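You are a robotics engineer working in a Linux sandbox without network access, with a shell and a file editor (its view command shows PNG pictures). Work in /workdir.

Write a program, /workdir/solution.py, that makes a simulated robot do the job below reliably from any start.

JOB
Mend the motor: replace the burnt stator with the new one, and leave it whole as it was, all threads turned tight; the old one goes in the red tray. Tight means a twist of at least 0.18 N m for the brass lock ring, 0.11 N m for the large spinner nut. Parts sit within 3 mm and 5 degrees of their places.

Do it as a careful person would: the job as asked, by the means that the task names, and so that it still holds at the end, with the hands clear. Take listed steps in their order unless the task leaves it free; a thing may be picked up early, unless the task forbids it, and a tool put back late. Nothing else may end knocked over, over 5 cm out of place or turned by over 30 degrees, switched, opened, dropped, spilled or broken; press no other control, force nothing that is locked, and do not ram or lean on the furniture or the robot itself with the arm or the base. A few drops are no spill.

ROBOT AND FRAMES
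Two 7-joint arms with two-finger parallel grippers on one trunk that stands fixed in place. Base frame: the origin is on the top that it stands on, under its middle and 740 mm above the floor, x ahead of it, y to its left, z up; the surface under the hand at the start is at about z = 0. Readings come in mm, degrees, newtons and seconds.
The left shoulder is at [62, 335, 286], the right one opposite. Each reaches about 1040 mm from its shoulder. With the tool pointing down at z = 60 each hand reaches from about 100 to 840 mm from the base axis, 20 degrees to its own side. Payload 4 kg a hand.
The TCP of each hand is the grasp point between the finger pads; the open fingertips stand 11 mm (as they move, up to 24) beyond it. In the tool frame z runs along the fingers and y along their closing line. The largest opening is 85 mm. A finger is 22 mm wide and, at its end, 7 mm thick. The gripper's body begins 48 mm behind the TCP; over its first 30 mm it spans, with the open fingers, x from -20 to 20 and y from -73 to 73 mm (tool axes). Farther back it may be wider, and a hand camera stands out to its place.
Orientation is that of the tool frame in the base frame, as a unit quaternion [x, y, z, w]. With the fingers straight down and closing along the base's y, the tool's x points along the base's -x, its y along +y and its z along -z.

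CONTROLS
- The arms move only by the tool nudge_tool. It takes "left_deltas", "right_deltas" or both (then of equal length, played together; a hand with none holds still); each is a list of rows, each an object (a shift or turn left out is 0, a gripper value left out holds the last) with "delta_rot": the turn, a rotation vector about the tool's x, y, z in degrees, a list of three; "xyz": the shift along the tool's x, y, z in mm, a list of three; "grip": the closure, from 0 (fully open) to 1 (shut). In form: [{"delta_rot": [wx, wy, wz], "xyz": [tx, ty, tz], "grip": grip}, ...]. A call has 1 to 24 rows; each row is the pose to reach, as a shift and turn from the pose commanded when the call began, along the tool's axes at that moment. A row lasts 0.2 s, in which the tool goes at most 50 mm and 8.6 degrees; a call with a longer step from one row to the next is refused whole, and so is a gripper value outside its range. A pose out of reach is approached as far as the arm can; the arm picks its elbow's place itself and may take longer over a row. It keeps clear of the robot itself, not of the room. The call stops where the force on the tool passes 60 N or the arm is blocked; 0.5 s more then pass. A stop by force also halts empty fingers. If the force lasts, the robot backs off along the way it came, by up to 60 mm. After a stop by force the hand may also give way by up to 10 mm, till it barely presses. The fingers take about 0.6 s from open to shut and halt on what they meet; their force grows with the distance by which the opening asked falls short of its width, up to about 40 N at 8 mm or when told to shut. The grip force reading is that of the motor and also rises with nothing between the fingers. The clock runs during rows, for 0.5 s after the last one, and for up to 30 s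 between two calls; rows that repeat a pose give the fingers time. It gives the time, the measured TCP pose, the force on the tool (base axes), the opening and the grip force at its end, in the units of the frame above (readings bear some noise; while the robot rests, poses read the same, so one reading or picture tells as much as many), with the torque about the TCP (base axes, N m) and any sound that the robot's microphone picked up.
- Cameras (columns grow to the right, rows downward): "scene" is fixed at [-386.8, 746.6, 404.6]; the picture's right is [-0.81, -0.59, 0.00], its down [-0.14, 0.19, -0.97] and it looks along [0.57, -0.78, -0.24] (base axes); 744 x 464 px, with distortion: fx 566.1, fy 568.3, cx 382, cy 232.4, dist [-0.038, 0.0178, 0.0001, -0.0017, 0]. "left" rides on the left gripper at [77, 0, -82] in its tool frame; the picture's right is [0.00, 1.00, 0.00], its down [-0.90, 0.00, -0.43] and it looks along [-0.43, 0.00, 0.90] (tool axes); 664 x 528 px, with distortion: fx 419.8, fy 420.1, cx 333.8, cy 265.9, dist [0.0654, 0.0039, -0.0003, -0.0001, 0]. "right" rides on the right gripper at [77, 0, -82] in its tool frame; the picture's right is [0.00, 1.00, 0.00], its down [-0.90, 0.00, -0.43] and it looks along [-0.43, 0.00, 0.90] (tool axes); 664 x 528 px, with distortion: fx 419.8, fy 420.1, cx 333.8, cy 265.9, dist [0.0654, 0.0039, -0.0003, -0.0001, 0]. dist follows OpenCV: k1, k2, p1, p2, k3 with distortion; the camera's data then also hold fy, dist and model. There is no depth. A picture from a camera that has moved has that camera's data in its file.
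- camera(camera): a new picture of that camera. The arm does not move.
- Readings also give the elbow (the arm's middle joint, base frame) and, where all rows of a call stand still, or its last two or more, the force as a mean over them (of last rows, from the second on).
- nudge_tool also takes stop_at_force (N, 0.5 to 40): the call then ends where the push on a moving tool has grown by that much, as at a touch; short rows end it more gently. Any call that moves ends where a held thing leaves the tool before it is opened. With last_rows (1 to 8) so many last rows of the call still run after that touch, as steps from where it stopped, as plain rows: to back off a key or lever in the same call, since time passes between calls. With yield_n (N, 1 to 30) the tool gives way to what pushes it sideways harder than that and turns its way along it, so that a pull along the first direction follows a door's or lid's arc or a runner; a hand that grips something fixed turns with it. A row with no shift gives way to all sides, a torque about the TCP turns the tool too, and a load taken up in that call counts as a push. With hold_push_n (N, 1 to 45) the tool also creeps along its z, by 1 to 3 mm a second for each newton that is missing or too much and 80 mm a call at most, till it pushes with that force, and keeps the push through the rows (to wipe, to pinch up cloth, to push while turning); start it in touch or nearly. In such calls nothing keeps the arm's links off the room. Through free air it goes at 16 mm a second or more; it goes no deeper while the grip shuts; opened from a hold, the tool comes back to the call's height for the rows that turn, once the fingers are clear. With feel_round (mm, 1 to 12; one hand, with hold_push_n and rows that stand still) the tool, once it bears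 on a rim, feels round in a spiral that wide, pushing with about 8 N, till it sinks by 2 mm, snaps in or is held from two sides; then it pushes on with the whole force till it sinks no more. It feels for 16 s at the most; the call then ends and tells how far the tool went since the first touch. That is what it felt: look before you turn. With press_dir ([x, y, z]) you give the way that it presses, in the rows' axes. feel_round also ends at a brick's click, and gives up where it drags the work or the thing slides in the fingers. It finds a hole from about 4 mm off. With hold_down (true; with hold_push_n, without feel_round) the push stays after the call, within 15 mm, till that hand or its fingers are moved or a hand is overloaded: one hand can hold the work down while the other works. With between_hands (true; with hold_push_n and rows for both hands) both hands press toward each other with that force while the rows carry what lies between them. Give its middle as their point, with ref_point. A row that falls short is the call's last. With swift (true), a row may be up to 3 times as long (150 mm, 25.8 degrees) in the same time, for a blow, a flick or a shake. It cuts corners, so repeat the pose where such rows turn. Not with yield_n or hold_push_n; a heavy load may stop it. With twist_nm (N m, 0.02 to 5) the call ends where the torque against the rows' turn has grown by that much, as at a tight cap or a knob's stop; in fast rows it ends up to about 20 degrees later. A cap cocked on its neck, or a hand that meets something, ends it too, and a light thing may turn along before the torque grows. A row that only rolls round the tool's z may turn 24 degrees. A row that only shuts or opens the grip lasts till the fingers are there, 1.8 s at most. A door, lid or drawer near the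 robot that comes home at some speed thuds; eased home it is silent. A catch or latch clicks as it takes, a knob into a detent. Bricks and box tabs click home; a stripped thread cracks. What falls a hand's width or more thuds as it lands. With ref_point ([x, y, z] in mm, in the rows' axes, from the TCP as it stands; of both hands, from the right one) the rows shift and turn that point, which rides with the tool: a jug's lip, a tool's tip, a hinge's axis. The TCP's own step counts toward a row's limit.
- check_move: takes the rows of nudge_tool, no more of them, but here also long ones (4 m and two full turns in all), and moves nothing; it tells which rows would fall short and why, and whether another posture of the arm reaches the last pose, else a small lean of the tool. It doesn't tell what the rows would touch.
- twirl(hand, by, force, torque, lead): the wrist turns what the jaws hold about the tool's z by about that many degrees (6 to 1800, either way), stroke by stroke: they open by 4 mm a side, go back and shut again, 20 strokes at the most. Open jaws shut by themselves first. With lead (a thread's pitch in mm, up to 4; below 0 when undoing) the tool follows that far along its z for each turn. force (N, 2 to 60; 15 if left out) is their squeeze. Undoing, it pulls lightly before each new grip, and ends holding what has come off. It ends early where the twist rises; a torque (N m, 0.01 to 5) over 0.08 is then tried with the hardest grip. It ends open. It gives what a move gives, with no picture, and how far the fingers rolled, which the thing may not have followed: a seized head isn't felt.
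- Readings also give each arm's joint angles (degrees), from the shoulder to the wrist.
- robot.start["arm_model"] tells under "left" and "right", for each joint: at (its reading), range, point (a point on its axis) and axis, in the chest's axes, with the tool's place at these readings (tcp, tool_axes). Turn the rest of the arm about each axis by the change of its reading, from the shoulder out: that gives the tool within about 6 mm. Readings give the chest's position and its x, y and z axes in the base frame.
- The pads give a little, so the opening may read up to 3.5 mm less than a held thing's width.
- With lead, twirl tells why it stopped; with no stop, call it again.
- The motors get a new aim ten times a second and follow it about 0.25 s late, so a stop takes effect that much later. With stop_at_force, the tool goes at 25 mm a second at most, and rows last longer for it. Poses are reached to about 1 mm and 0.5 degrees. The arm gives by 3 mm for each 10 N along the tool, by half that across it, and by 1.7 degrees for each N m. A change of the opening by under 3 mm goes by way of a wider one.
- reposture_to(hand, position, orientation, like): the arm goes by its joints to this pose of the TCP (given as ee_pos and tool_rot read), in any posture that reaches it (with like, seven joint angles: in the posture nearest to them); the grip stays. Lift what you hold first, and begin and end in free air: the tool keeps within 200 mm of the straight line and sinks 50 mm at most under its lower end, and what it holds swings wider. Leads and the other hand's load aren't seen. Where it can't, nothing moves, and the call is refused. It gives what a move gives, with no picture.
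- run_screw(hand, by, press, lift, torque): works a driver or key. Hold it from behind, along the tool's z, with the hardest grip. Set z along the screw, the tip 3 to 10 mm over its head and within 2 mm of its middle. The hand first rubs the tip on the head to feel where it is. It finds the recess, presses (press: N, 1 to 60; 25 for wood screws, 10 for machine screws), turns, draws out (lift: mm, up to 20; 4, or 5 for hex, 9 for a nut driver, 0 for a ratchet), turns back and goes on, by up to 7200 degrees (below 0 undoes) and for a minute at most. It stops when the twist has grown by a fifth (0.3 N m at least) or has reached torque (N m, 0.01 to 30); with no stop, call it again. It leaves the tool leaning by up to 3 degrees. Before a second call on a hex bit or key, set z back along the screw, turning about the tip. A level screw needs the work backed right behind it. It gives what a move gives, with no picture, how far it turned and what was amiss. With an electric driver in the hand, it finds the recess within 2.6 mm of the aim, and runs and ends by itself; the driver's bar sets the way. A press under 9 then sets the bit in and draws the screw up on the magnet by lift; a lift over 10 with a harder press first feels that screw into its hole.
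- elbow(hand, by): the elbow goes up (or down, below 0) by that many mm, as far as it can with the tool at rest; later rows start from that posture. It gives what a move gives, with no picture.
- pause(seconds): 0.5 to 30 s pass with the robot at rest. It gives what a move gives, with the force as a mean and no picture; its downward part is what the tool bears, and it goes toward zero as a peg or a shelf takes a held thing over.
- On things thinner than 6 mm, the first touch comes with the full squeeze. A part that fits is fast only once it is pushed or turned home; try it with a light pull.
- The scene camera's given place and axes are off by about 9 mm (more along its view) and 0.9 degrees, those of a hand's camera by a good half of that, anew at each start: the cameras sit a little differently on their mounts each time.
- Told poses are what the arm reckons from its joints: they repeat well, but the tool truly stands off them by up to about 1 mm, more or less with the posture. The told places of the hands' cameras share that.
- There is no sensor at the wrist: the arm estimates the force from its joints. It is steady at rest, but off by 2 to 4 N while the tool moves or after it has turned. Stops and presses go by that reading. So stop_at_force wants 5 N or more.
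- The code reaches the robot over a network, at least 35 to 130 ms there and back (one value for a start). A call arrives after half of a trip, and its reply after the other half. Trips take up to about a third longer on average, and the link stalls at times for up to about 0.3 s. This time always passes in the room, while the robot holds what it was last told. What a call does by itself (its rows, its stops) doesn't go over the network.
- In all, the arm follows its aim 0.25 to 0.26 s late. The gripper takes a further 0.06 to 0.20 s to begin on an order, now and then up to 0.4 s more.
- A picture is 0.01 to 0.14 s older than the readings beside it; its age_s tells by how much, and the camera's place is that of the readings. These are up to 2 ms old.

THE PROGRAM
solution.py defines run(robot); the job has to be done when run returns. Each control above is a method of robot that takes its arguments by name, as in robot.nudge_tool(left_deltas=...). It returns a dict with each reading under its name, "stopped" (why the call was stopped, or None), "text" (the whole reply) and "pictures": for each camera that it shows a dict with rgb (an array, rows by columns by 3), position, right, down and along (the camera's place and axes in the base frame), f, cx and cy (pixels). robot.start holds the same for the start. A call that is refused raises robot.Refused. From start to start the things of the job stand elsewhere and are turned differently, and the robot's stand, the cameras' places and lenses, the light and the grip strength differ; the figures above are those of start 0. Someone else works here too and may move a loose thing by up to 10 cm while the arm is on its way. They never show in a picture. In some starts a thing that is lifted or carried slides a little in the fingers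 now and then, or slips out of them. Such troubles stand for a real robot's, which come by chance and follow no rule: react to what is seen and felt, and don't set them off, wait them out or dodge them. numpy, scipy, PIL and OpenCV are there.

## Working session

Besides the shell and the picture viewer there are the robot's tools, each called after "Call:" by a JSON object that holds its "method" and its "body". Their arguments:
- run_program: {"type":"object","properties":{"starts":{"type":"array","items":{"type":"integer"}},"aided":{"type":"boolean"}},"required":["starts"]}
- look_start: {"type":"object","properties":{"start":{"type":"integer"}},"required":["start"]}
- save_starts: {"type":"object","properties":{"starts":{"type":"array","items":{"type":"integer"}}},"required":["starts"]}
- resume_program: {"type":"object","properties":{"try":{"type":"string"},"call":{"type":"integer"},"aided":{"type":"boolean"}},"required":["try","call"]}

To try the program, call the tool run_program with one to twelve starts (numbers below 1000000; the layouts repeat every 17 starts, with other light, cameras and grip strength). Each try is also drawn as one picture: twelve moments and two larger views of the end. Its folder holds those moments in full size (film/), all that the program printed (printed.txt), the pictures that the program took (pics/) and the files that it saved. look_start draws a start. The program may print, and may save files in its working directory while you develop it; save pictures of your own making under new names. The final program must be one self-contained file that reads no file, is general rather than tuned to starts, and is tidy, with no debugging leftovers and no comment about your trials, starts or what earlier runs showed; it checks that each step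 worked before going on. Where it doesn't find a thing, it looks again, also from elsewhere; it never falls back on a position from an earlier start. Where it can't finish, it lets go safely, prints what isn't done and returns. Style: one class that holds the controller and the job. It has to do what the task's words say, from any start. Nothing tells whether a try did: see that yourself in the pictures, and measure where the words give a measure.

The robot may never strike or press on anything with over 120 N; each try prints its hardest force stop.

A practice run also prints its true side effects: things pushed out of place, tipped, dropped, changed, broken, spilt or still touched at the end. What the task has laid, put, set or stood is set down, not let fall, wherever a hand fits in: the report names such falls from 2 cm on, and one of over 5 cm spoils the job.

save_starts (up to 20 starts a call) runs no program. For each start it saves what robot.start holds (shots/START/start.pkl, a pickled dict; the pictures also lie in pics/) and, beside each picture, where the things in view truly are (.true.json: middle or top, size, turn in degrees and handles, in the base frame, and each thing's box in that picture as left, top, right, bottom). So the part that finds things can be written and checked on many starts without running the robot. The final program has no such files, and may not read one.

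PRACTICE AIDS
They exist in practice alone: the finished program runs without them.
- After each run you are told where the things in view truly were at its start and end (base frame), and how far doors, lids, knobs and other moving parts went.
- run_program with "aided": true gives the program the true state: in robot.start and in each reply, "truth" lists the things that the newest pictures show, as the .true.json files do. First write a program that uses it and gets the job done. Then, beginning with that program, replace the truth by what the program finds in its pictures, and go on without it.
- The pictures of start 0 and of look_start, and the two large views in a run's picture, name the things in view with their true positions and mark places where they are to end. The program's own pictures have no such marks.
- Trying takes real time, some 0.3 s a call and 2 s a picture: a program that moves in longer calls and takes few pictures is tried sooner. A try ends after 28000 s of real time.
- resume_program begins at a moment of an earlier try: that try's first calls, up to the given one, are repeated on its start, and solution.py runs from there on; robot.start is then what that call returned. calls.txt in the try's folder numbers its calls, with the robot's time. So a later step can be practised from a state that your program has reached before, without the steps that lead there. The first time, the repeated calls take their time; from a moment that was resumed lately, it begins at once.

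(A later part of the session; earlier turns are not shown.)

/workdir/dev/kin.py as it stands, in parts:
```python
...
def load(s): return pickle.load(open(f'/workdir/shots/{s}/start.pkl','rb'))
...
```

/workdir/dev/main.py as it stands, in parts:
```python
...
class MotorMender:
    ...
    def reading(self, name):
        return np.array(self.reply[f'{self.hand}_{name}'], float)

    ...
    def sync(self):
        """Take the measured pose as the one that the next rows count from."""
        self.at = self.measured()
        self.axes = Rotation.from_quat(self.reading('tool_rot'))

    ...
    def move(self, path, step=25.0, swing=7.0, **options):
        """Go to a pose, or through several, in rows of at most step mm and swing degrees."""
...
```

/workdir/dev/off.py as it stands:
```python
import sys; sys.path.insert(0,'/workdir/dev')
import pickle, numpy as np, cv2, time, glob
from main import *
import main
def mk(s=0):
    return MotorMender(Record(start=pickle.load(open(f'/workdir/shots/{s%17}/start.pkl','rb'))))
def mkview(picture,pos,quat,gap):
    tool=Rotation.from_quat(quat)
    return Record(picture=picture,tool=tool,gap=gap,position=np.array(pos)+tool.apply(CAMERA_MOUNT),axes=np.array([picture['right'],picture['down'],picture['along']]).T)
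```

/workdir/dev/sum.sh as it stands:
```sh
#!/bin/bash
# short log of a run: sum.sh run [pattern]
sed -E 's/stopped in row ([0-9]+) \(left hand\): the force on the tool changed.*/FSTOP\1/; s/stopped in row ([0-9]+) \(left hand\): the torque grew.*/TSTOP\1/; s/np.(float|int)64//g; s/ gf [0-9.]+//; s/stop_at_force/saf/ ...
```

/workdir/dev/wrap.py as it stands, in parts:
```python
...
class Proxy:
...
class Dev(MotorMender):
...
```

```bash
cd /workdir; dev/sum.sh 016_start13 | sed -n '/transfer rotor/,$p' | cut -c1-270 | head -90
```

```text
> transfer rotor f
> pick_mounted rotor
> spin_plan 
< spin_plan (0, (-76.0), (-42))
21 nudge l 1  t 53.0 [59.3, -100.3, 170.0] az 10.1 F [10.1, -1.6, -3.5] Tz -0.36 gap 63.1 q [88, 25, -2, 102, 1, 53, -101]
22 nudge l 14  t 56.6 [59.2, -99.4, 166.7] az -75.9 F [8.8, -0.6, -3.9] Tz -0.06 gap 63.1 q [73, 28, -24, 101, 14, 54, -27]
23 nudge l 6  t 58.4 [59.5, -99.3, 102.5] az -75.9 F [7.5, -1.8, -3.6] Tz -0.14 gap 63.1 q [75, 34, -21, 106, 17, 44, -30]
24 nudge l 10 {'saf': 12} t 61.0 [59.0, -99.5, 81.7] az -75.9 F [1.0, -1.1, 1.8] Tz -0.13 gap 63.1 q [76, 36, -20, 107, 18, 41, -31]
25 nudge l 1  t 62.7 [59.1, -99.6, 82.0] az -75.9 F [1.6, 0.0, 1.3] Tz -0.17 gap 48.0 q [76, 36, -20, 107, 18, 41, -31]
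26 camera pic 7
   SPOT rotor pic 7 exp [ 59.1 -99.7  37. ] reach 8 d [-0.2  0.4] true ([60.0, -100.0, 71.0], 37.0, 'tilt', 0, 'yaw', -90.0)
27 nudge l 12  t 65.9 [59.4, -99.4, 82.2] az -117.3 F [-1.3, 2.5, 3.2] Tz 0.29 gap 48.4 q [69, 38, -32, 107, 28, 43, 2]
28 nudge l 18 {'saf': 25} t 70.1 [59.6, -99.4, 123.6] az -118.0 F [-0.5, -0.8, -3.3] Tz -0.03 gap 48.4 q [66, 34, -35, 104, 25, 49, 5] heard: pop
< pick_mounted True
> put_aside
> best_pose   
< best_pose [ -58.1 -133.9   45.   -28.    -0.1]
29 nudge l 19  t 75.0 [-57.9, -133.2, 67.4] az -28.2 F [4.2, -1.8, -4.3] Tz -0.07 gap 48.4 q [99, 40, -8, 98, 7, 42, -82]
30 nudge l 11 {'saf': 7} t 77.9 [-58.3, -134.0, 45.0] az -28.1 F [-0.3, -0.4, 2.3] Tz 0.15 gap 48.4 q [100, 42, -7, 99, 8, 39, -83]
31 nudge l 1  t 79.0 [-57.9, -133.7, 43.5] az -28.1 F [0.0, 0.1, -0.5] Tz 0.1 gap 63.1 q [100, 42, -7, 99, 8, 39, -83]
32 nudge l 7  t 81.0 [-58.2, -133.6, 128.5] az -28.1 F [0.5, -0.3, -1.5] Tz -0.05 gap 63.1 q [99, 34, -8, 95, 6, 51, -81]
33 camera pic 8
   SPOT rotor pic 8 exp [ -58. -134.    0.] reach 14 d [-0.  0.] true ([-57.0, -135.0, 34.0], 0.0, 'tilt', 0, 'yaw', -13.0)
< put_aside True
> tighten_nut
> best_pose    
< best_pose [ -58.  -134.    45.   -28.1    0. ]
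34 nudge l 2  t 82.4 [-58.0, -133.5, 129.5] az -28.1 F [-0.1, -0.6, -1.0] Tz -0.06 gap 63.1 q [99, 34, -8, 95, 6, 51, -81]
35 camera pic 9
   SPOT rotor pic 9 exp [ -58. -134.   -0.] reach 14 d [ 0.2 -0. ] true ([-57.0, -135.0, 34.0], 0.0, 'tilt', 0, 'yaw', -13.0)
> propeller_yaw 
< propeller_yaw -1.1305056542713388
> best_pose    
< best_pose [ -57.8 -134.    45.    -1.1    0. ]
36 nudge l 5  t 84.6 [-57.8, -133.9, 130.0] az -1.0 F [-0.1, -0.5, -0.5] Tz -0.06 gap 63.1 q [103, 34, -1, 95, 1, 51, -104]
37 camera pic 10
   SPOT rotor pic 10 exp [ -57.8 -134.    -0. ] reach 14 d [-0.5 -0. ] true ([-57.0, -135.0, 34.0], 0.0, 'tilt', 0, 'yaw', -13.0)
> propeller_yaw 
< propeller_yaw 0.8694943457286612
> best_pose    
< best_pose [ -58.4 -134.    85.   -81.6    0. ]
38 nudge l 1  t 86.1 [-57.7, -133.9, 129.9] az -1.0 F [-0.4, -1.2, -0.5] Tz -0.05 gap 36.1 q [103, 34, -1, 95, 1, 51, -104]
39 nudge l 13  t 89.6 [-58.8, -134.2, 125.4] az -81.7 F [-3.3, 1.7, -0.8] Tz 0.11 gap 36.1 q [90, 36, -22, 95, 17, 52, -37]
40 nudge l 2  t 90.6 [-58.4, -134.3, 110.7] az -81.6 F [-3.0, 0.0, 1.2] Tz 0.04 gap 36.1 q [90, 38, -22, 96, 18, 50, -38]
41 nudge l 12 {'saf': 12} t 93.6 [-58.4, -134.0, 85.1] az -81.6 F [0.7, 0.2, -2.0] Tz 0.12 gap 36.1 q [91, 40, -21, 97, 19, 46, -39]
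42 nudge l 1  t 94.6 [-58.0, -133.9, 85.1] az -81.6 F [1.7, 0.3, -2.0] Tz 0.08 gap 20.5 q [91, 40, -21, 97, 19, 46, -39]
43 nudge l 5  t 96.2 [-57.9, -133.9, 85.0] az -81.6 F [3.3, 4.3, 10.2] Tz 0.05 gap 20.5 q [91, 40, -21, 97, 19, 46, -39]
> twist_held spinner nut 
44 nudge l 5  t 97.8 [-57.4, -135.7, 84.8] az -87.2 F [2.8, 2.2, 9.5] Tz 0.18 gap 20.5 q [90, 40, -22, 97, 20, 47, -34]
45 nudge l 1  t 99.2 [-57.6, -135.3, 84.7] az -87.2 F [0.3, 1.2, -1.5] Tz 0.15 gap 36.3 q [90, 40, -22, 97, 20, 47, -34]
< twist_held 0.03
46 nudge l 2  t 100.2 [-58.2, -133.8, 85.5] az -81.9 F [-0.3, 1.0, 0.0] Tz 0.05 gap 36.3 q [91, 40, -21, 97, 19, 46, -38]
47 nudge l 1  t 101.4 [-58.2, -134.5, 84.7] az -81.5 F [-1.7, 1.5, -0.6] Tz 0.07 gap 20.5 q [91, 40, -21, 97, 18, 47, -38]
48 nudge l 5  t 103.0 [-57.9, -134.7, 84.5] az -81.6 F [1.3, 3.3, 9.3] Tz 0.03 gap 20.5 q [90, 40, -21, 97, 18, 46, -38]
> twist_held spinner nut 
49 nudge l 7  t 105.0 [-58.0, -136.8, 84.4] az -91.1 F [0.8, -0.4, 9.3] Tz 0.05 gap 20.5 q [89, 41, -24, 97, 21, 47, -31]
50 nudge l 1  t 106.4 [-57.8, -136.7, 84.4] az -91.1 F [-0.4, 0.3, 1.5] Tz -0.01 gap 36.3 q [89, 41, -24, 97, 21, 47, -31]
< twist_held 0.060000000000000005
51 nudge l 3  t 107.6 [-58.3, -134.1, 85.7] az -81.7 F [0.8, -0.9, -1.7] Tz -0.2 gap 36.3 q [91, 40, -21, 96, 18, 47, -38]
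52 nudge l 1  t 108.8 [-58.4, -134.1, 85.8] az -81.8 F [0.8, -0.5, -1.3] Tz -0.19 gap 21.1 q [91, 40, -21, 96, 18, 47, -38]
53 nudge l 5  t 110.4 [-58.5, -134.2, 85.7] az -81.9 F [2.8, 2.8, 11.3] Tz -0.22 gap 21.1 q [91, 40, -21, 97, 18, 47, -38]
> twist_held spinner nut 
54 nudge l 9  t 112.8 [-57.2, -137.0, 84.6] az -96.5 F [1.3, -0.3, 9.4] Tz 0.13 gap 20.5 q [88, 41, -25, 97, 22, 47, -27]
55 nudge l 1  t 114.2 [-57.1, -136.7, 84.6] az -96.5 F [-0.9, 1.3, -0.9] Tz 0.02 gap 36.3 q [88, 41, -25, 97, 22, 47, -27]
< twist_held 0.11
56 nudge l 4  t 115.6 [-58.4, -134.3, 85.1] az -81.4 F [-0.5, 1.3, -0.8] Tz -0.19 gap 36.3 q [91, 40, -21, 97, 18, 47, -38]
57 nudge l 1  t 116.6 [-58.5, -134.3, 85.0] az -81.5 F [-0.9, 1.3, -0.9] Tz -0.21 gap 21.6 q [91, 40, -21, 96, 18, 47, -38]
58 nudge l 5  t 118.2 [-58.8, -134.4, 84.8] az -81.5 F [-0.1, 4.4, 11.3] Tz -0.16 gap 21.6 q [91, 40, -21, 97, 18, 47, -39]
> twist_held spinner nut 
59 nudge l 12  t 121.2 [-57.6, -136.8, 83.7] az -101.4 F [0.6, -0.1, 8.2] Tz 0.3 gap 20.5 q [88, 41, -26, 97, 23, 47, -23]
60 nudge l 1  t 122.6 [-57.5, -136.7, 83.6] az -101.4 F [-0.6, 1.2, -0.2] Tz 0.22 gap 36.3 q [88, 41, -26, 97, 23, 47, -23]
< twist_held 0.07999999999999999
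61 nudge l 4  t 124.0 [-58.4, -134.7, 85.6] az -81.6 F [0.8, -0.2, -1.2] Tz 0.02 gap 36.3 q [91, 40, -21, 97, 18, 47, -38]
62 nudge l 1  t 125.2 [-58.4, -134.6, 85.4] az -81.6 F [0.1, 0.2, -0.4] Tz 0.0 gap 22.0 q [91, 40, -21, 97, 18, 47, -38]
63 nudge l 5  t 126.8 [-59.5, -135.0, 85.2] az -81.6 F [-0.7, 2.1, 10.5] Tz 0.09 gap 22.0 q [91, 40, -21, 97, 18, 47, -38]
> twist_held spinner nut 
64 nudge l 12  t 129.8 [-56.9, -136.0, 83.9] az -101.0 F [1.7, 0.9, 9.9] Tz 0.21 gap 20.5 q [88, 41, -26, 97, 23, 47, -23]
65 nudge l 1  t 131.2 [-56.5, -135.7, 83.8] az -101.0 F [0.0, 0.6, 1.5] Tz 0.09 gap 36.3 q [88, 41, -26, 97, 23, 47, -23]
< twist_held 0.12
66 nudge l 4  t 132.6 [-57.9, -134.3, 85.2] az -81.8 F [1.0, 0.5, -0.5] Tz -0.01 gap 36.3 q [91, 40, -21, 97, 18, 46, -38]
67 nudge l 1  t 133.8 [-58.1, -134.2, 85.1] az -81.4 F [0.7, -0.4, 0.6] Tz -0.04 gap 22.0 q [91, 40, -21, 97, 18, 46, -38]
68 nudge l 5  t 135.4 [-58.9, -134.1, 84.8] az -81.4 F [-0.2, 2.5, 11.6] Tz 0.01 gap 22.0 q [91, 40, -20, 97, 18, 46, -39]
> twist_held spinner nut 
69 nudge l 12  t 138.4 [-58.3, -138.2, 84.7] az -101.3 F [-0.7, -4.7, 8.8] Tz 0.09 gap 22.0 q [88, 41, -26, 97, 23, 47, -23]
70 nudge l 1  t 139.8 [-58.1, -138.1, 84.6] az -101.3 F [-1.1, -1.6, 0.9] Tz 0.08 gap 35.6 q [88, 41, -26, 97, 23, 47, -23]
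< twist_held 0.009999999999999995
71 nudge l 4  t 141.3 [-58.4, -134.2, 85.5] az -81.5 F [-0.1, 0.5, -0.9] Tz -0.1 gap 35.6 q [91, 40, -21, 97, 18, 46, -38]
> withdraw
72 nudge l 8  t 143.5 [-57.6, -134.4, 250.3] az -81.6 F [-1.0, -0.6, 0.2] Tz 0.12 gap 35.6 q [88, 28, -25, 83, 12, 72, -33]
```

```bash
cd /workdir; dev/sum.sh 016_start13 | sed -n '1,/transfer rotor/p' | cut -c1-270; ls runs/016_start13/pics runs/016_start13/film
```

```text
1 nudge r 8  t 2.2 [484.9, -226.9, 400.5] az -180.0 F [1.0, 1.4, 0.6] Tz -0.24 gap 85.1 q [-23, 28, -66, 68, 26, 99, 144]
2 nudge r 6  t 4.0 [380.1, -226.4, 400.5] az -180.0 F [0.7, 0.8, -0.5] Tz -0.09 gap 85.1 q [-43, 12, -75, 85, 12, 92, 149]
3 repos r 0  t 13.3 [149.8, -649.9, 399.9] az -99.8 F [0.2, -2.2, 2.0] Tz -0.32 gap 85.1 q [-6, 3, 74, 88, -3, 91, -20]
4 nudge l 2  t 14.3 [454.4, -63.4, 399.8] az 179.9 F [0.7, 0.5, 0.8] Tz -0.11 gap 85.1 q [49, 37, 14, 36, -9, 107, 139]
5 nudge l 4  t 15.7 [379.8, -63.3, 400.1] az 179.9 F [2.2, 1.2, -1.1] Tz -0.05 gap 85.1 q [57, 28, 13, 53, -6, 100, 133]
6 repos l 0  t 19.6 [349.9, 280.4, 400.1] az -79.9 F [8.2, -1.5, -2.2] Tz -0.23 gap 85.1 q [18, -3, 8, 92, 0, 91, 70]
7 nudge l 5  t 21.4 [349.8, 380.1, 380.1] az -79.9 F [6.9, -2.8, -4.5] Tz -0.52 gap 85.1 q [4, -2, 28, 97, -13, 89, 105]
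8 camera pic 0
9 nudge l 11  t 24.5 [289.0, 109.9, 379.4] az -90.1 F [6.8, -1.5, -3.6] Tz -0.58 gap 85.1 q [24, -6, -6, 101, -14, 78, 62]
10 camera pic 1
11 nudge l 10  t 27.3 [159.2, -100.3, 379.8] az -90.0 F [6.5, -1.5, -3.9] Tz -0.54 gap 85.1 q [48, 9, -31, 87, 1, 71, 12]
12 camera pic 2
> calibrate 
< calibrate 4
> best_pose   
< best_pose [ 51.3 -93.5 240.  -91.2   0. ]
13 nudge l 8  t 31.9 [50.7, -92.6, 239.9] az -91.5 F [7.0, -0.9, -2.4] Tz -0.26 gap 85.1 q [68, 22, -32, 95, 13, 66, -12]
14 camera pic 3
> calibrate 
< calibrate 7
> best_pose   
< best_pose [  49.2  -95.2  170.  -161.5    0. ]
15 nudge l 12  t 35.6 [48.3, -94.8, 170.2] az -161.6 F [2.2, -1.0, -0.8] Tz -0.03 gap 85.1 q [60, 33, -47, 101, 28, 58, 44]
16 camera pic 4
> calibrate 
< calibrate 9
> best_pose   
< best_pose [ 59.2 -99.6 160.  -80.1   0. ]
17 nudge l 13  t 39.5 [58.9, -99.6, 160.1] az -80.2 F [8.5, -2.6, -3.7] Tz -0.3 gap 85.1 q [72, 28, -25, 102, 14, 53, -23]
18 camera pic 5
> calibrate 
< calibrate 12
> best_pose   
< best_pose [ 59.5 -99.7 170.    9.9   0. ]
19 nudge l 14  t 43.8 [59.2, -100.4, 170.2] az 10.1 F [9.9, -1.7, -3.2] Tz -0.45 gap 85.1 q [88, 25, -2, 102, 1, 53, -101]
20 camera pic 6
> calibrate 
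< calibrate 15
> propeller_yaw 
< propeller_yaw -76.0
   SPOT new stator pic 3 exp [  48.5 -169.6    0. ] reach 281 d None true ([28.0, -232.0, 9.0], 0.0, 'tilt', 0, 'yaw', -111.0)
   SPOT new stator pic 2 exp [ 159.5 -153.5    0. ] reach 399 d [-132.7  -77.9] true ([28.0, -232.0, 9.0], 0.0, 'tilt', 0, 'yaw', -111.0)
   SPOT new stator pic 2 exp [  26.8 -231.5    0. ] reach 10 d [ 0.2 -0. ] true ([28.0, -232.0, 9.0], 0.0, 'tilt', 0, 'yaw', -111.0)
> transfer rotor f
runs/016_start13/film:
00_0s.png
01_20s.png
02_27s.png
03_44s.png
04_58s.png
05_75s.png
06_81s.png
07_94s.png
08_105s.png
09_121s.png
10_130s.png
11_144s.png

runs/016_start13/pics:
000_left.json
000_left.png
000_right.json
000_right.png
000_scene.json
000_scene.png
010_left.json
010_left.png
012_left.json
012_left.png
015_left.json
015_left.png
017_left.json
017_left.png
020_left.json
020_left.png
022_left.json
022_left.png
025_left.json
025_left.png
033_left.json
033_left.png
043_left.json
043_left.png
045_left.json
045_left.png
047_left.json
047_left.png
```

View /workdir/runs/016_start13/film.png

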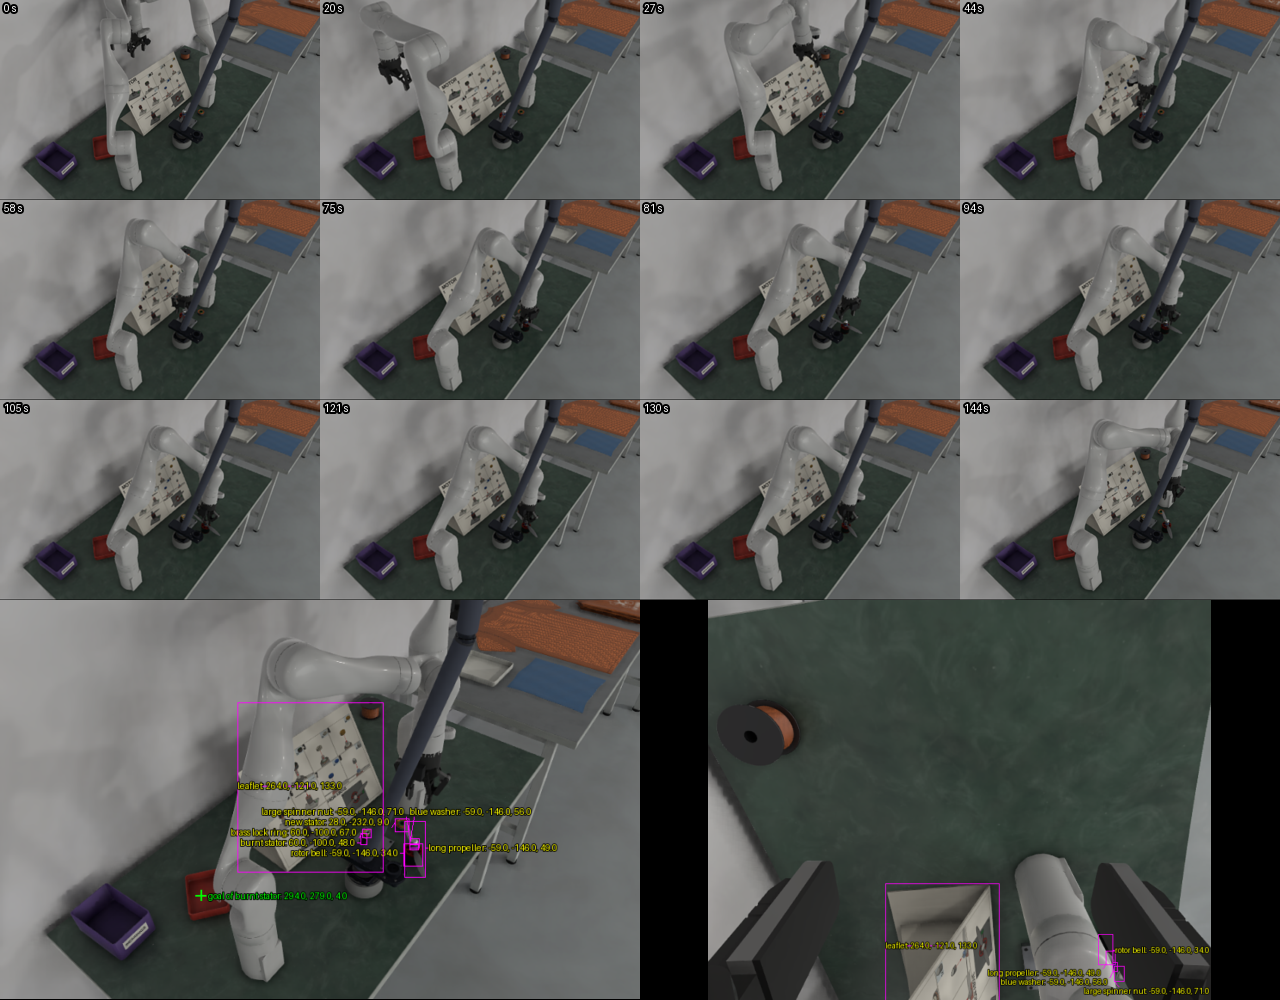

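```bash
cd /workdir; ls shots/0 shots/0/pics; python3 - <<'E'
import json,glob
for s in range(17):
    T={}
    for f in glob.glob(f'shots/{s}/pics/*.true.json')+glob.glob(f'shots/{s}/*.true.json'):
        t=json.load(open(f)); 
        for e in (t['things'] if isinstance(t,dict) else t): T[e['name']]=e
    print(s,{n:(e.get('centre',[0,0])[:2],e.get('yaw')) for n,e in T.items() if n in('leaflet','red tray','new stator','large spinner nut','long propeller')})
print(T.keys())
E
cat runs/016_start13/calls.txt | head -5; cat dev/t4.py | head -40; cat dev/t5.py | head -60; cat dev/kin.py
```

```text
shots/0:
pics
start.pkl

shots/0/pics:
000_left.json
000_left.png
000_left.true.json
000_right.json
000_right.png
000_right.true.json
000_scene.json
000_scene.png
000_scene.true.json
0 {'long propeller': ([160.0, -100.0], -75.0), 'large spinner nut': ([160.0, -100.0], -90.0), 'leaflet': ([382.0, -109.0], -82.0), 'red tray': ([395.0, 269.0], 138.0)}
1 {'new stator': ([-1.0, -220.0], 156.0), 'long propeller': ([160.0, -100.0], -75.0), 'large spinner nut': ([160.0, -100.0], -90.0), 'leaflet': ([327.0, -166.0], -90.0), 'red tray': ([388.0, 253.0], 149.0)}
2 {'new stator': ([233.0, -245.0], 145.0), 'long propeller': ([160.0, -100.0], -75.0), 'large spinner nut': ([160.0, -100.0], -90.0), 'leaflet': ([431.0, -95.0], -95.0), 'red tray': ([417.0, 235.0], 175.0)}
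3 {'new stator': ([148.0, -181.0], 175.0), 'long propeller': ([160.0, 0.0], -75.0), 'large spinner nut': ([160.0, 0.0], -90.0), 'leaflet': ([422.0, -13.0], -83.0), 'red tray': ([353.0, 284.0], 175.0)}
4 {'new stator': ([36.0, -190.0], -73.0), 'long propeller': ([160.0, 0.0], -75.0), 'large spinner nut': ([160.0, 0.0], -90.0), 'leaflet': ([443.0, -114.0], -84.0), 'red tray': ([405.0, 252.0], 139.0)}
5 {'new stator': ([214.0, -268.0], 24.0), 'long propeller': ([160.0, -100.0], -75.0), 'large spinner nut': ([160.0, -100.0], -90.0), 'leaflet': ([408.0, -210.0], -98.0)}
6 {'new stator': ([85.0, -239.0], -104.0), 'long propeller': ([110.0, -50.0], -75.0), 'large spinner nut': ([110.0, -50.0], -90.0), 'leaflet': ([403.0, -47.0], -73.0), 'red tray': ([331.0, 305.0], 139.0)}
7 {'new stator': ([21.0, -212.0], 48.0), 'long propeller': ([160.0, 0.0], -75.0), 'large spinner nut': ([160.0, 0.0], -90.0), 'leaflet': ([370.0, 14.0], -96.0), 'red tray': ([438.0, 409.0], -162.0)}
8 {'new stator': ([119.0, -231.0], -96.0), 'long propeller': ([160.0, 0.0], -75.0), 'large spinner nut': ([160.0, 0.0], -90.0), 'leaflet': ([397.0, -32.0], -93.0), 'red tray': ([358.0, 402.0], 176.0)}
9 {'new stator': ([-6.0, -244.0], -9.0), 'long propeller': ([110.0, 50.0], -75.0), 'large spinner nut': ([110.0, 50.0], -90.0), 'leaflet': ([355.0, 14.0], -96.0), 'red tray': ([382.0, 353.0], 131.0)}
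10 {'long propeller': ([160.0, -100.0], -75.0), 'large spinner nut': ([160.0, -100.0], -90.0), 'red tray': ([441.0, 161.0], 178.0), 'leaflet': ([365.0, -228.0], -95.0)}
11 {'new stator': ([37.0, -120.0], 7.0), 'long propeller': ([110.0, 50.0], -75.0), 'large spinner nut': ([110.0, 50.0], -90.0), 'leaflet': ([349.0, 66.0], -73.0), 'red tray': ([471.0, 409.0], 153.0)}
12 {'new stator': ([34.0, -103.0], 74.0), 'long propeller': ([160.0, 0.0], -75.0), 'large spinner nut': ([160.0, 0.0], -90.0), 'leaflet': ([449.0, 23.0], -83.0), 'red tray': ([425.0, 373.0], -171.0)}
13 {'new stator': ([28.0, -232.0], -111.0), 'long propeller': ([60.0, -100.0], -75.0), 'large spinner nut': ([60.0, -100.0], -90.0), 'leaflet': ([264.0, -121.0], -94.0)}
14 {'new stator': ([7.0, -202.0], -58.0), 'long propeller': ([160.0, -200.0], -75.0), 'large spinner nut': ([160.0, -200.0], -90.0), 'leaflet': ([435.0, -173.0], -87.0)}
15 {'long propeller': ([160.0, -100.0], -75.0), 'large spinner nut': ([160.0, -100.0], -90.0), 'leaflet': ([410.0, -64.0], -83.0)}
16 {'new stator': ([84.0, -185.0], -66.0), 'long propeller': ([110.0, 50.0], -75.0), 'large spinner nut': ([110.0, 50.0], -90.0), 'leaflet': ([291.0, 64.0], -85.0), 'red tray': ([330.0, 383.0], -175.0)}
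dict_keys(['new stator', 'long propeller', 'blue washer', 'rotor bell', 'large spinner nut', 'scrap', 'leaflet', 'red tray', 'purple stock bin'])
1 2.2 s nudge_tool
2 4.0 s nudge_tool
3 13.3 s reposture_to
4 14.3 s nudge_tool
5 15.7 s nudge_tool
from off import *
from geo import logs,S,tr
np.set_printoptions(precision=1,suppress=True,linewidth=200)
ims=[]
for s in S:
    m=mk(s); T=tr(logs[s]); V=[mkview(e[1],e[2],e[3],85 if e[0]!='cal' else 72) for e in logs[s]]
    views,close=V[:3],V[3:]; t=time.time()
    m.motor=m.find_motor(views); t1=time.time(); m.leaflet=m.find_leaflet(views); t2=time.time(); m.tray=m.find_tray(views)
    M=np.array(T['rotor bell']['centre'])
    L=T['leaflet']; Lc=np.array(L['centre'])+m.turned([-96.5,0,0],L['yaw']+90)
    print(s,'motor',(m.motor.centre-M)[:2],m.motor.yaw,'leaf',(m.leaflet.centre-Lc)[:2],round(m.leaflet.yaw-L['yaw']-90,1),'tray',m.tray and (m.tray.centre-T['red tray']['centre'])[:2],m.tray and round(m.wrapped(m.tray.yaw-T['red tray']['yaw'],180)),'t %.1f %.1f'%(t1-t,t2-t1))
    n=[m.calibrate(views+close[:k]) for k in range(5)]
    plate = m.motor.centre + m.turned([[(x, y, PLATE_TOP) for y in range(-44, 45, 4)] for x in (-46, 46)], m.motor.yaw)
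    samples = [m.colours(view, plate) for view in close]
    m.white = np.median(np.vstack([image[seen] for image, seen in samples]), axis=0) / [100, 100, 105]
    m.leaflet=m.find_leaflet(views+close[:1]); m.note_mounted(m.rotor)
    f=m.find_loose(close[:1]+views[::-1],m.fresh)
    print('    ',n,(m.motor.centre-M)[:2],m.mount_error,m.white*100,'leaf',(m.leaflet.centre-Lc)[:2],round(m.leaflet.yaw-L['yaw']-90,1),[m.propeller_yaw(v) and int(m.propeller_yaw(v)) for v in close],f is not None and (f-T['new stator']['centre'])[:2],[(lambda q:q is not None and (q-m.motor.centre)[:2])(m.spot(v,m.rotor,m.rotor.foot,8)) for v in close[1:]])
    m.map_bench(views); m.rotor.yaw=m.propeller_yaw(close[0]); m.fresh.foot=f
    h=m.relief()[0]; ims.append(np.dstack([np.clip(h,0,255),m.bare*120,(h>0)*150]).astype(np.uint8)[::-2,::-2])
cv2.imwrite('pics/a.png',np.vstack([np.hstack(ims[i:i+4]) for i in (0,4,8)]))
from off import *
from geo import logs,S,tr
np.set_printoptions(precision=2,suppress=True,linewidth=200)
ims=[]
for s in (14,12):
    m=mk(s); V=[mkview(e[1],e[2],e[3],85 if e[0]!='cal' else 72) for e in logs[s]]
    m.motor=m.find_motor(V[:3]); [m.calibrate(V[:k]) for k in range(3,8)]
    res=[]
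    for z in np.arange(70,82,1.):
        P=m.patch(m.motor.centre+UP*z,30,.3); R=[m.tinted(m.colours(v,P)[0],'red') for v in V[4:]]
        res.append(((R[0]&R[1]).sum()+(R[1]&R[2]).sum()+(R[0]&R[2]).sum()))
    print(res)
    for z in (77,):
        P=m.patch(m.motor.centre+UP*z,30,.15)
        for v in V[3:]:
            im=(255*(m.colours(v,P)[0]/255)**.7).astype(np.uint8)
            for q in (24.5,18):
                for a in np.arange(0,6.28,.1): cv2.circle(im,(int(round(200+q/.15*np.cos(a))),int(round(200+q/.15*np.sin(a)))),1,(0,255,255),-1)
            ims.append(im)
    res=[]
    for z in np.arange(4,12,1.):
        P=m.motor.centre+np.array([[(x,y,z) for y in np.arange(-35,35,.4)] for x in np.arange(-53,-32,.4)])
        A=[m.colours(v,P)[0].mean(2) for v in V[4:]]; A=[a-cv2.GaussianBlur(a,(0,0),4) for a in A]
        res.append(np.corrcoef(A[0].ravel(),A[2].ravel())[0,1])
    print(np.array(res))
cv2.imwrite('pics/a.png',np.vstack([np.hstack(ims[i:i+4]) for i in (0,4)])[:,:,::-1])
import numpy as np, pickle, json, cv2
from scipy.spatial.transform import Rotation as Rot
from scipy.optimize import least_squares
def load(s): return pickle.load(open(f'/workdir/shots/{s}/start.pkl','rb'))
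def proj(p,X):
    X=np.atleast_2d(X).astype(float)
    R=np.array([p['right'],p['down'],p['along']]); c=(X-np.array(p['position']))@R.T
    K=np.array([[p['f'],0,p['cx']],[0,p.get('fy',p['f']),p['cy']],[0,0,1]])
    return cv2.projectPoints(c,np.zeros(3),np.zeros(3),K,np.array(p.get('dist',np.zeros(5)),float))[0].reshape(-1,2)
def ray(p,uv):
    K=np.array([[p['f'],0,p['cx']],[0,p.get('fy',p['f']),p['cy']],[0,0,1]])
    n=cv2.undistortPoints(np.array(uv,float).reshape(-1,1,2),K,np.array(p['dist'],float)).reshape(-1,2)
    R=np.array([p['right'],p['down'],p['along']])
    return np.c_[n,np.ones(len(n))]@R
def onz(p,uv,z):
    d=ray(p,uv); o=np.array(p['position']); return o+d*((z-o[2])/d[:,2:3])
def loadpic(path):
    p=json.load(open(path[:-4]+'.json')); p['rgb']=cv2.imread(path)[:,:,::-1].copy(); return p
def circ(c,r,z,n=48):
    a=np.linspace(0,2*np.pi,n,endpoint=False); return np.c_[c[0]+r*np.cos(a),c[1]+r*np.sin(a),np.full(n,z)]
```

```bash
cd /workdir; dev/sum.sh 016_start16 | sed -n '/transfer burnt/,$p' | grep -v SPOT | grep -v '^> best' | sed -E 's/ F \[[^]]*\] Tz [-0-9.]+//' | cut -c1-220 | head -80
```

```text
> transfer burnt stator f
> pick_mounted burnt stator
< best_pose [ 110.2   49.9   63.4 -104.9    0. ]
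134 nudge l 1  t 241.8 [-42.0, -100.8, 108.7] az -110.0 gap 54.0 q [69, 46, -56, 102, 45, 58, -33]
135 nudge l 13  t 245.2 [109.4, 50.2, 108.4] az -104.9 gap 54.0 q [33, 32, -64, 131, 44, 43, -24]
136 nudge l 3  t 246.4 [110.8, 50.3, 83.8] az -104.8 gap 54.0 q [38, 34, -58, 133, 50, 39, -29]
137 nudge l 10 {'saf': 12} t 248.9 [110.6, 50.7, 63.0] az -104.8 gap 54.0 q [42, 37, -53, 134, 56, 35, -33]
138 nudge l 1  t 250.4 [110.4, 50.5, 63.0] az -104.8 gap 38.9 q [42, 37, -53, 134, 56, 35, -33]
139 camera pic 14
140 nudge l 17 {'saf': 25} t 254.5 [110.3, 50.2, 103.1] az -104.8 gap 38.9 q [35, 32, -62, 131, 45, 42, -24]
< pick_mounted True
> put_in_tray
< best_pose [331.3 384.8  28.  -44.9  -0. ]
141 nudge l 18  t 259.1 [236.5, 289.0, 207.2] az -59.3 gap 38.9 q [-74, 32, -118, 135, 31, 65, -3]
142 nudge l 17  t 263.1 [331.3, 384.2, 49.7] az -45.0 gap 38.9 q [-57, 50, -69, 135, 71, 50, -19]
143 nudge l 11 {'saf': 7} t 265.8 [331.8, 385.1, 28.0] az -45.0 gap 38.9 q [-55, 53, -65, 136, 76, 48, -23]
144 nudge l 1  t 267.2 [331.7, 385.1, 28.0] az -45.0 gap 54.0 q [-54, 53, -65, 136, 76, 48, -23]
145 nudge l 7  t 269.2 [331.5, 384.5, 111.6] az -45.0 gap 54.0 q [-65, 44, -81, 132, 56, 56, -7]
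146 camera pic 15
< put_in_tray True
> transfer new stator f
> pick_loose new stator
< best_pose [  84.7 -185.5   24.4    2.7    0. ]
147 nudge l 14  t 273.3 [182.6, 151.6, 134.9] az -33.5 gap 54.0 q [-74, -12, -116, 139, -18, 37, 5]
148 nudge l 14  t 277.3 [86.1, -185.3, 108.6] az 2.7 gap 54.0 q [-74, -44, -143, 88, -30, 58, -64]
149 camera pic 16
150 nudge l 6  t 279.3 [85.4, -185.9, 45.0] az 2.7 gap 54.0 q [-78, -48, -151, 90, -29, 49, -64]
151 nudge l 10 {'saf': 12} t 281.9 [85.1, -185.8, 24.5] az 2.7 gap 54.0 q [-78, -50, -151, 91, -30, 47, -63]
152 nudge l 1  t 283.5 [85.0, -185.7, 24.5] az 2.7 gap 39.7 q [-78, -50, -151, 91, -30, 46, -63]
153 camera pic 17
154 nudge l 4  t 285.1 [84.6, -185.7, 46.4] az 2.7 gap 39.7 q [-78, -48, -150, 90, -30, 49, -64]
< pick_loose True
> put_on_post
< best_pose [110.6  49.8  63.5   5.1   0.1]
155 nudge l 24  t 290.9 [110.3, 50.2, 105.3] az 5.0 gap 39.7 q [-64, -25, -128, 131, -32, 37, -45]
> slid
156 camera pic 18
< slid False
> thread_on 
157 nudge l 2  t 292.0 [110.9, 49.5, 101.4] az 5.4 gap 39.7 q [-65, -25, -129, 132, -34, 36, -44]
158 nudge l 18 {'saf': 10} t 296.2 [111.0, 49.6, 63.4] az 5.4 gap 39.7 q [-72, -30, -136, 134, -44, 30, -34]
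< thread_on True
159 nudge l 1  t 297.8 [111.0, 49.7, 63.4] az 5.4 gap 54.3 q [-72, -30, -136, 134, -44, 30, -34]
160 nudge l 7  t 299.7 [110.9, 49.7, 146.9] az 5.4 gap 54.3 q [-56, -19, -120, 128, -24, 45, -53]
161 camera pic 19
< put_on_post True
> transfer collar f
> pick_loose collar
< best_pose [ -42.6 -102.5   24.8 -103.4    0. ]
162 nudge l 1  t 301.0 [110.9, 49.6, 146.7] az 5.4 gap 39.7 q [-56, -19, -120, 128, -24, 45, -53]
163 nudge l 17  t 305.1 [-26.4, -93.6, 112.8] az -97.1 gap 39.7 q [-65, -32, -156, 105, -17, 47, 15] left hand out of reach, approached as far as the arm can: row 16 (row 16: the arm would meet the robot's body; short by
164 nudge l 3  t 306.2 [-26.1, -93.0, 143.9] az -97.1 gap 39.7 q [-62, -30, -152, 103, -18, 52, 15]
165 nudge l 3  t 308.3 [-42.0, -102.1, 110.3] az -103.4 gap 39.7 q [-73, -32, -169, 104, -8, 45, 11]
166 camera pic 20
167 nudge l 7  t 309.6 [-42.4, -102.3, 76.8] az -103.4 gap 39.7 q [-77, -35, -175, 105, -5, 39, 8] left hand out of reach, approached as far as the arm can: row 3 (row 3: the arm would meet the robot's body; short by 4.0
168 nudge l 6  t 311.4 [-43.0, -102.4, 110.2] az -103.4 gap 39.7 q [-73, -32, -170, 103, -8, 46, 10]
< pick_loose False
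> pick_loose collar
< best_pose [ -42.4 -102.5   24.8 -103.3    0. ]
169 nudge l 2  t 312.6 [-42.9, -102.3, 109.9] az -103.4 gap 39.7 q [-73, -32, -170, 103, -8, 46, 10]
170 camera pic 21
171 nudge l 7  t 313.9 [-42.3, -102.3, 81.3] az -103.4 gap 39.7 q [-76, -35, -175, 104, -4, 41, 7] left hand out of reach, approached as far as the arm can: row 3 (row 3: the arm would meet the robot's body; short by 9.0
172 nudge l 5  t 315.5 [-43.0, -102.3, 111.0] az -103.4 gap 39.7 q [-73, -32, -170, 103, -7, 46, 10]
< pick_loose False
> pick_loose collar
< best_pose [ -42.5 -102.3   24.8 -103.4    0. ]
173 nudge l 2  t 316.6 [-42.8, -102.2, 110.6] az -103.4 gap 39.7 q [-73, -32, -170, 103, -7, 46, 10]
174 camera pic 22
175 nudge l 7  t 318.0 [-42.3, -102.2, 81.4] az -103.4 gap 39.7 q [-76, -35, -175, 105, -4, 41, 7] left hand out of reach, approached as far as the arm can: row 3 (row 3: the arm would meet the robot's body; short by 9.0
176 nudge l 5  t 319.5 [-42.3, -102.3, 110.0] az -103.2 gap 39.7 q [-73, -32, -170, 103, -7, 45, 10]
< pick_loose False
> pick_loose collar
< best_pose [ -42.4 -102.4   24.8 -103.3    0. ]
177 nudge l 2  t 320.7 [-42.2, -102.2, 109.6] az -103.2 gap 39.7 q [-73, -32, -170, 103, -7, 45, 10]
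178 camera pic 23
179 nudge l 6  t 322.0 [-42.3, -102.7, 79.7] az -103.2 gap 39.7 q [-76, -35, -175, 105, -4, 40, 7] left hand out of reach, approached as far as the arm can: row 3 (row 3: the arm would meet the robot's body; short by 15.
180 nudge l 5  t 323.6 [-43.2, -102.3, 110.0] az -103.4 gap 39.7 q [-72, -32, -168, 103, -9, 46, 12]
< pick_loose False
> pick_loose collar
< best_pose [ -42.3 -102.3   24.8 -103.3    0. ]
```

```bash
cd /workdir; cat dev/e2.py | head -40; cat > dev/e3.py <<'E'

def run(robot):
    d = Dev(Proxy(robot)); d.views = []; d.spots = []
    d.sync(); d.gap = 54
    def show(): print(d.reply['clock'], d.reading('ee_pos'), d.reading('elbow'), d.reading('joint angles'), d.reading('contact_force'), d.reply['text'][:150].split('clock')[0])
    show()
    for _ in range(2):
        d.reply = d.robot.elbow(hand='left', by=300); show()
    d.sync()
    for p in ([290, 200, 140, -40, 0], [183, 130, 135, -33, 0], [130, 0, 135, -20, 0], [86, -185, 109, 3, 0]):
        d.move(np.array(p, float)); show()
        try:
            d.reply = d.robot.elbow(hand='left', by=300); show()
        except robot.Refused as e: print(e)
E
cat dev/main.py dev/wrap.py dev/e3.py > solution.py; dev/sum.sh 016_start6 | tail -22 | cut -c1-230
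```

```text
def run(robot):
    d = Dev(Proxy(robot)); d.views = []; d.spots = []
    d.sync(); d.gap = 63; say = d.robot.say
    P = np.array([182.0, 26.1, 61 + d.fingertip(22), d.at[3], 0])
    def show(a):
        t = d.reading('torque')[2]; g = d.reading('finger_gap'); f = d.reading('contact_force'); d.look(); T = d.robot.truth
        say('R', a, 'az %.1f' % d.measured()[3], 'z', d.measured()[2], 'T', t, 'F', f, 'gap', g, 'nut', T['large spinner nut']['yaw'], 'bell', T['rotor bell']['yaw'], 'prop', T['long propeller']['yaw'], T['rotor bell']['tilt'], T['rotor bell']['centre'])
    d.set_gap(36); d.move(P); show('open'); d.set_gap(0); show('shut')
    for dz in (2, 4, 6): d.move(P - dz * RAISE, step=2); show('press')
    P = d.at.copy()
    for a in [-2, -4, -6, -9, -12, -15, -18, -21, -25, -30, -25, -20, -15, -10, -5, 0, 5, 10, 15, 20, 25, 30, 35, 40, 50, 60, 50, 40, 35, 30, 25, 20, 15, 10, 5, 0, -5, -10, -15]:
        d.move(P + a * ROLL, swing=2); show(a)
    d.set_gap(36); show('open')
    d.move(P + 80 * RAISE)
    Q = np.array([159.7, -99.9, 88.2, -67.5, 0]); d.set_gap(40); d.move(Q + 70 * RAISE); d.move(Q); d.set_gap(0); d.move(Q + 70 * ROLL)
    for tq in (0.1, 0.14, 0.18, 0.22, 0.26, 0.3):
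        d.reply = d.robot.twirl(hand='left', by=90, force=30, torque=tq, lead=1); d.look()
        say('R twirl', tq, d.robot.truth['brass lock ring']['yaw'])
< spin_plan ((0.30541214921362325), (-75.69458785078638), (-6))
> best_pose    
< best_pose [110.2 -49.3  81.9 -81.7  -0.1]
288 nudge l 9  t 468.9 [110.2, -49.0, 125.7] az -81.6 F [0.6, 0.7, -2.0] Tz -0.14 gap 48.4 q [114, 28, 43, 115, -27, 46, 27]
> slid
289 camera pic 31
   SPOT rotor pic 31 exp [110.2 -49.9  80.8] reach 10 d [-0.   0.2] true ([110.0, -50.0, 115.0], 81.0, 'tilt', 0, 'yaw', -90.0)
< slid False
> thread_on 
290 nudge l 2  t 470.1 [110.5, -48.8, 122.2] az -81.6 F [2.4, 1.2, -1.9] Tz -0.16 gap 48.4 q [113, 29, 43, 115, -27, 46, 27]
291 nudge l 18 {'saf': 10} t 474.6 [110.0, -48.5, 82.1] az -81.6 F [-2.0, 0.7, 1.3] Tz 0.15 gap 48.4 q [110, 33, 39, 118, -33, 40, 32] heard: snap FSTOP18
292 nudge l 2 {'saf': 10} t 475.6 [110.0, -48.5, 82.1] az -81.6 F [0.4, 1.2, 4.7] Tz 0.01 gap 48.4 q [110, 33, 39, 118, -33, 40, 32]
293 nudge l 5  t 477.1 [110.0, -48.5, 82.1] az -81.6 F [0.3, 3.3, 11.8] Tz 0.03 gap 48.4 q [110, 33, 39, 118, -33, 40, 32]
< thread_on True
294 nudge l 3  t 478.3 [109.8, -48.4, 82.1] az -75.8 F [1.3, -1.8, 0.3] Tz -0.24 gap 48.1 q [111, 34, 41, 118, -34, 40, 27]
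295 nudge l 1  t 479.4 [109.8, -48.4, 82.1] az -75.7 F [0.3, -1.4, 0.3] Tz -0.1 gap 63.2 q [111, 34, 41, 118, -34, 40, 27]
296 nudge l 7  t 481.4 [109.7, -48.3, 167.2] az -75.7 F [2.2, -1.3, -0.8] Tz -0.14 gap 63.2 q [118, 24, 49, 112, -23, 53, 18]
297 camera pic 32
   SPOT rotor pic 32 exp [110.2 -49.9  37. ] reach 3 d [-0.3  0.2] true ([110.0, -50.0, 71.0], 37.0, 'tilt', 0, 'yaw', -89.0)
< put_on_post True
> withdraw
298 nudge l 5  t 483.1 [109.6, -48.0, 250.2] az -75.8 F [0.1, -0.8, -1.1] Tz -0.17 gap 63.2 q [123, 17, 53, 104, -15, 66, 10]
```

Call:
{"method": "resume_program", "body": {"try": "016_start16", "call": 145, "aided": true}}

```text
start 16: the program ran to its end; ended at 286 s after 10 calls; force stops 1, the hardest at 62 N; side effects: ms motor leaflet is still touched; picture: runs/017_start16/film.png
truly, at the start (base frame, mm): new stator middle [84.0, -185.0, 9.0], turned -66.0 degrees; long propeller middle [110.0, 50.0, 86.0], turned -75.0 degrees; blue washer middle [110.0, 50.0, 93.0], turned -90.0 degrees; rotor bell middle [110.0, 50.0, 71.0], turned -90.0 degrees; large spinner nut middle [110.0, 50.0, 108.0], turned -90.0 degrees; scrap top [330.0, 383.0, 4.0], turned -175.0 degrees; leaflet middle [291.0, 64.0, 133.0], turned -85.0 degrees; red tray middle [330.0, 383.0, 14.0], turned -175.0 degrees; purple stock bin middle [450.0, 630.0, 35.0], turned -86.0 degrees
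truly, at the end (base frame, mm): new stator middle [56.0, -195.0, 9.0], turned -66.0 degrees; white spacer collar middle [-42.0, -102.0, 3.0], turned -87.0 degrees; long propeller middle [95.0, -102.0, 49.0], turned -118.0 degrees; blue washer middle [95.0, -102.0, 56.0], turned -133.0 degrees; brass lock ring middle [21.0, -133.0, 5.0], turned -176.0 degrees; rotor bell middle [95.0, -103.0, 34.0], turned -154.0 degrees; large spinner nut middle [95.0, -103.0, 71.0], turned -154.0 degrees; burnt stator middle [332.0, 384.0, 13.0], turned -30.0 degrees; scrap top [330.0, 383.0, 4.0], turned -175.0 degrees; leaflet middle [190.0, -392.0, 147.0], turned -79.0 degrees
269.2 [331.4 384.6 111.6] [172.  593.9 594.2] [-64.7  43.8 -80.6 131.6  55.7  55.7  -7. ] [-0.2 -1.3 -1. ] 
272.1 [331.2 384.8 111.3] [165.9 395.  687.9] [-29.1  17.4 -21.2 132.6  11.9  31.6  43.7] [-0.5 -0.8 -1. ] 
273.0 [331.2 384.8 111.2] [165.9 395.  687.9] [-29.1  17.5 -21.2 132.6  11.9  31.6  43.6] [-0.9 -1.  -0.6] 
275.3 [290.3 199.6 140.5] [144.3 329.  697.9] [  5.1  12.  -27.8 132.1   9.2  37.3   0.4] [-1.1  0.6 -0.6] 
276.2 [290.5 199.9 140.3] [145.1 329.1 698. ] [  5.   12.  -27.8 132.1   9.2  37.3   0.4] [-0.7  0.3 -0.1] 
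278.2 [192.1 127.2 148.6] [ 88.1 324.9 706. ] [ 23.7   4.3 -33.8 139.    4.   31.6 -29.8] [11.7 18.7 41.2] 
279.1 [192.2 127.  148.6] [ 88.9 324.1 706.1] [ 23.8   4.4 -33.8 139.    4.1  31.7 -30. ] [12.  18.3 40.8] 
280.0 [189.4 123.2 148.6] [ 82.9 327.  706. ] [ 24.2   3.5 -33.4 139.9   2.4  29.9 -30.3] [-0.1  0.   1.3] 
280.8 [190.1 123.7 148.7] [ 88.1 324.  706. ] [ 24.7   4.2 -33.4 139.1   3.6  31.2 -31.6] [0.3 0.5 0.7] 
284.6 [  84.9 -182.6  103.6] [135.   62.2 600.9] [  75.5   41.7  -19.3   88.    15.8   53.4 -102.8] [1.7 2.7 2. ] 
285.8 [  84.9 -182.4  103.2] [112.   60.9 605.1] [ 80.2  40.9 -11.   87.9   8.6  53.  -97.1] [1.  1.7 0.6]
```

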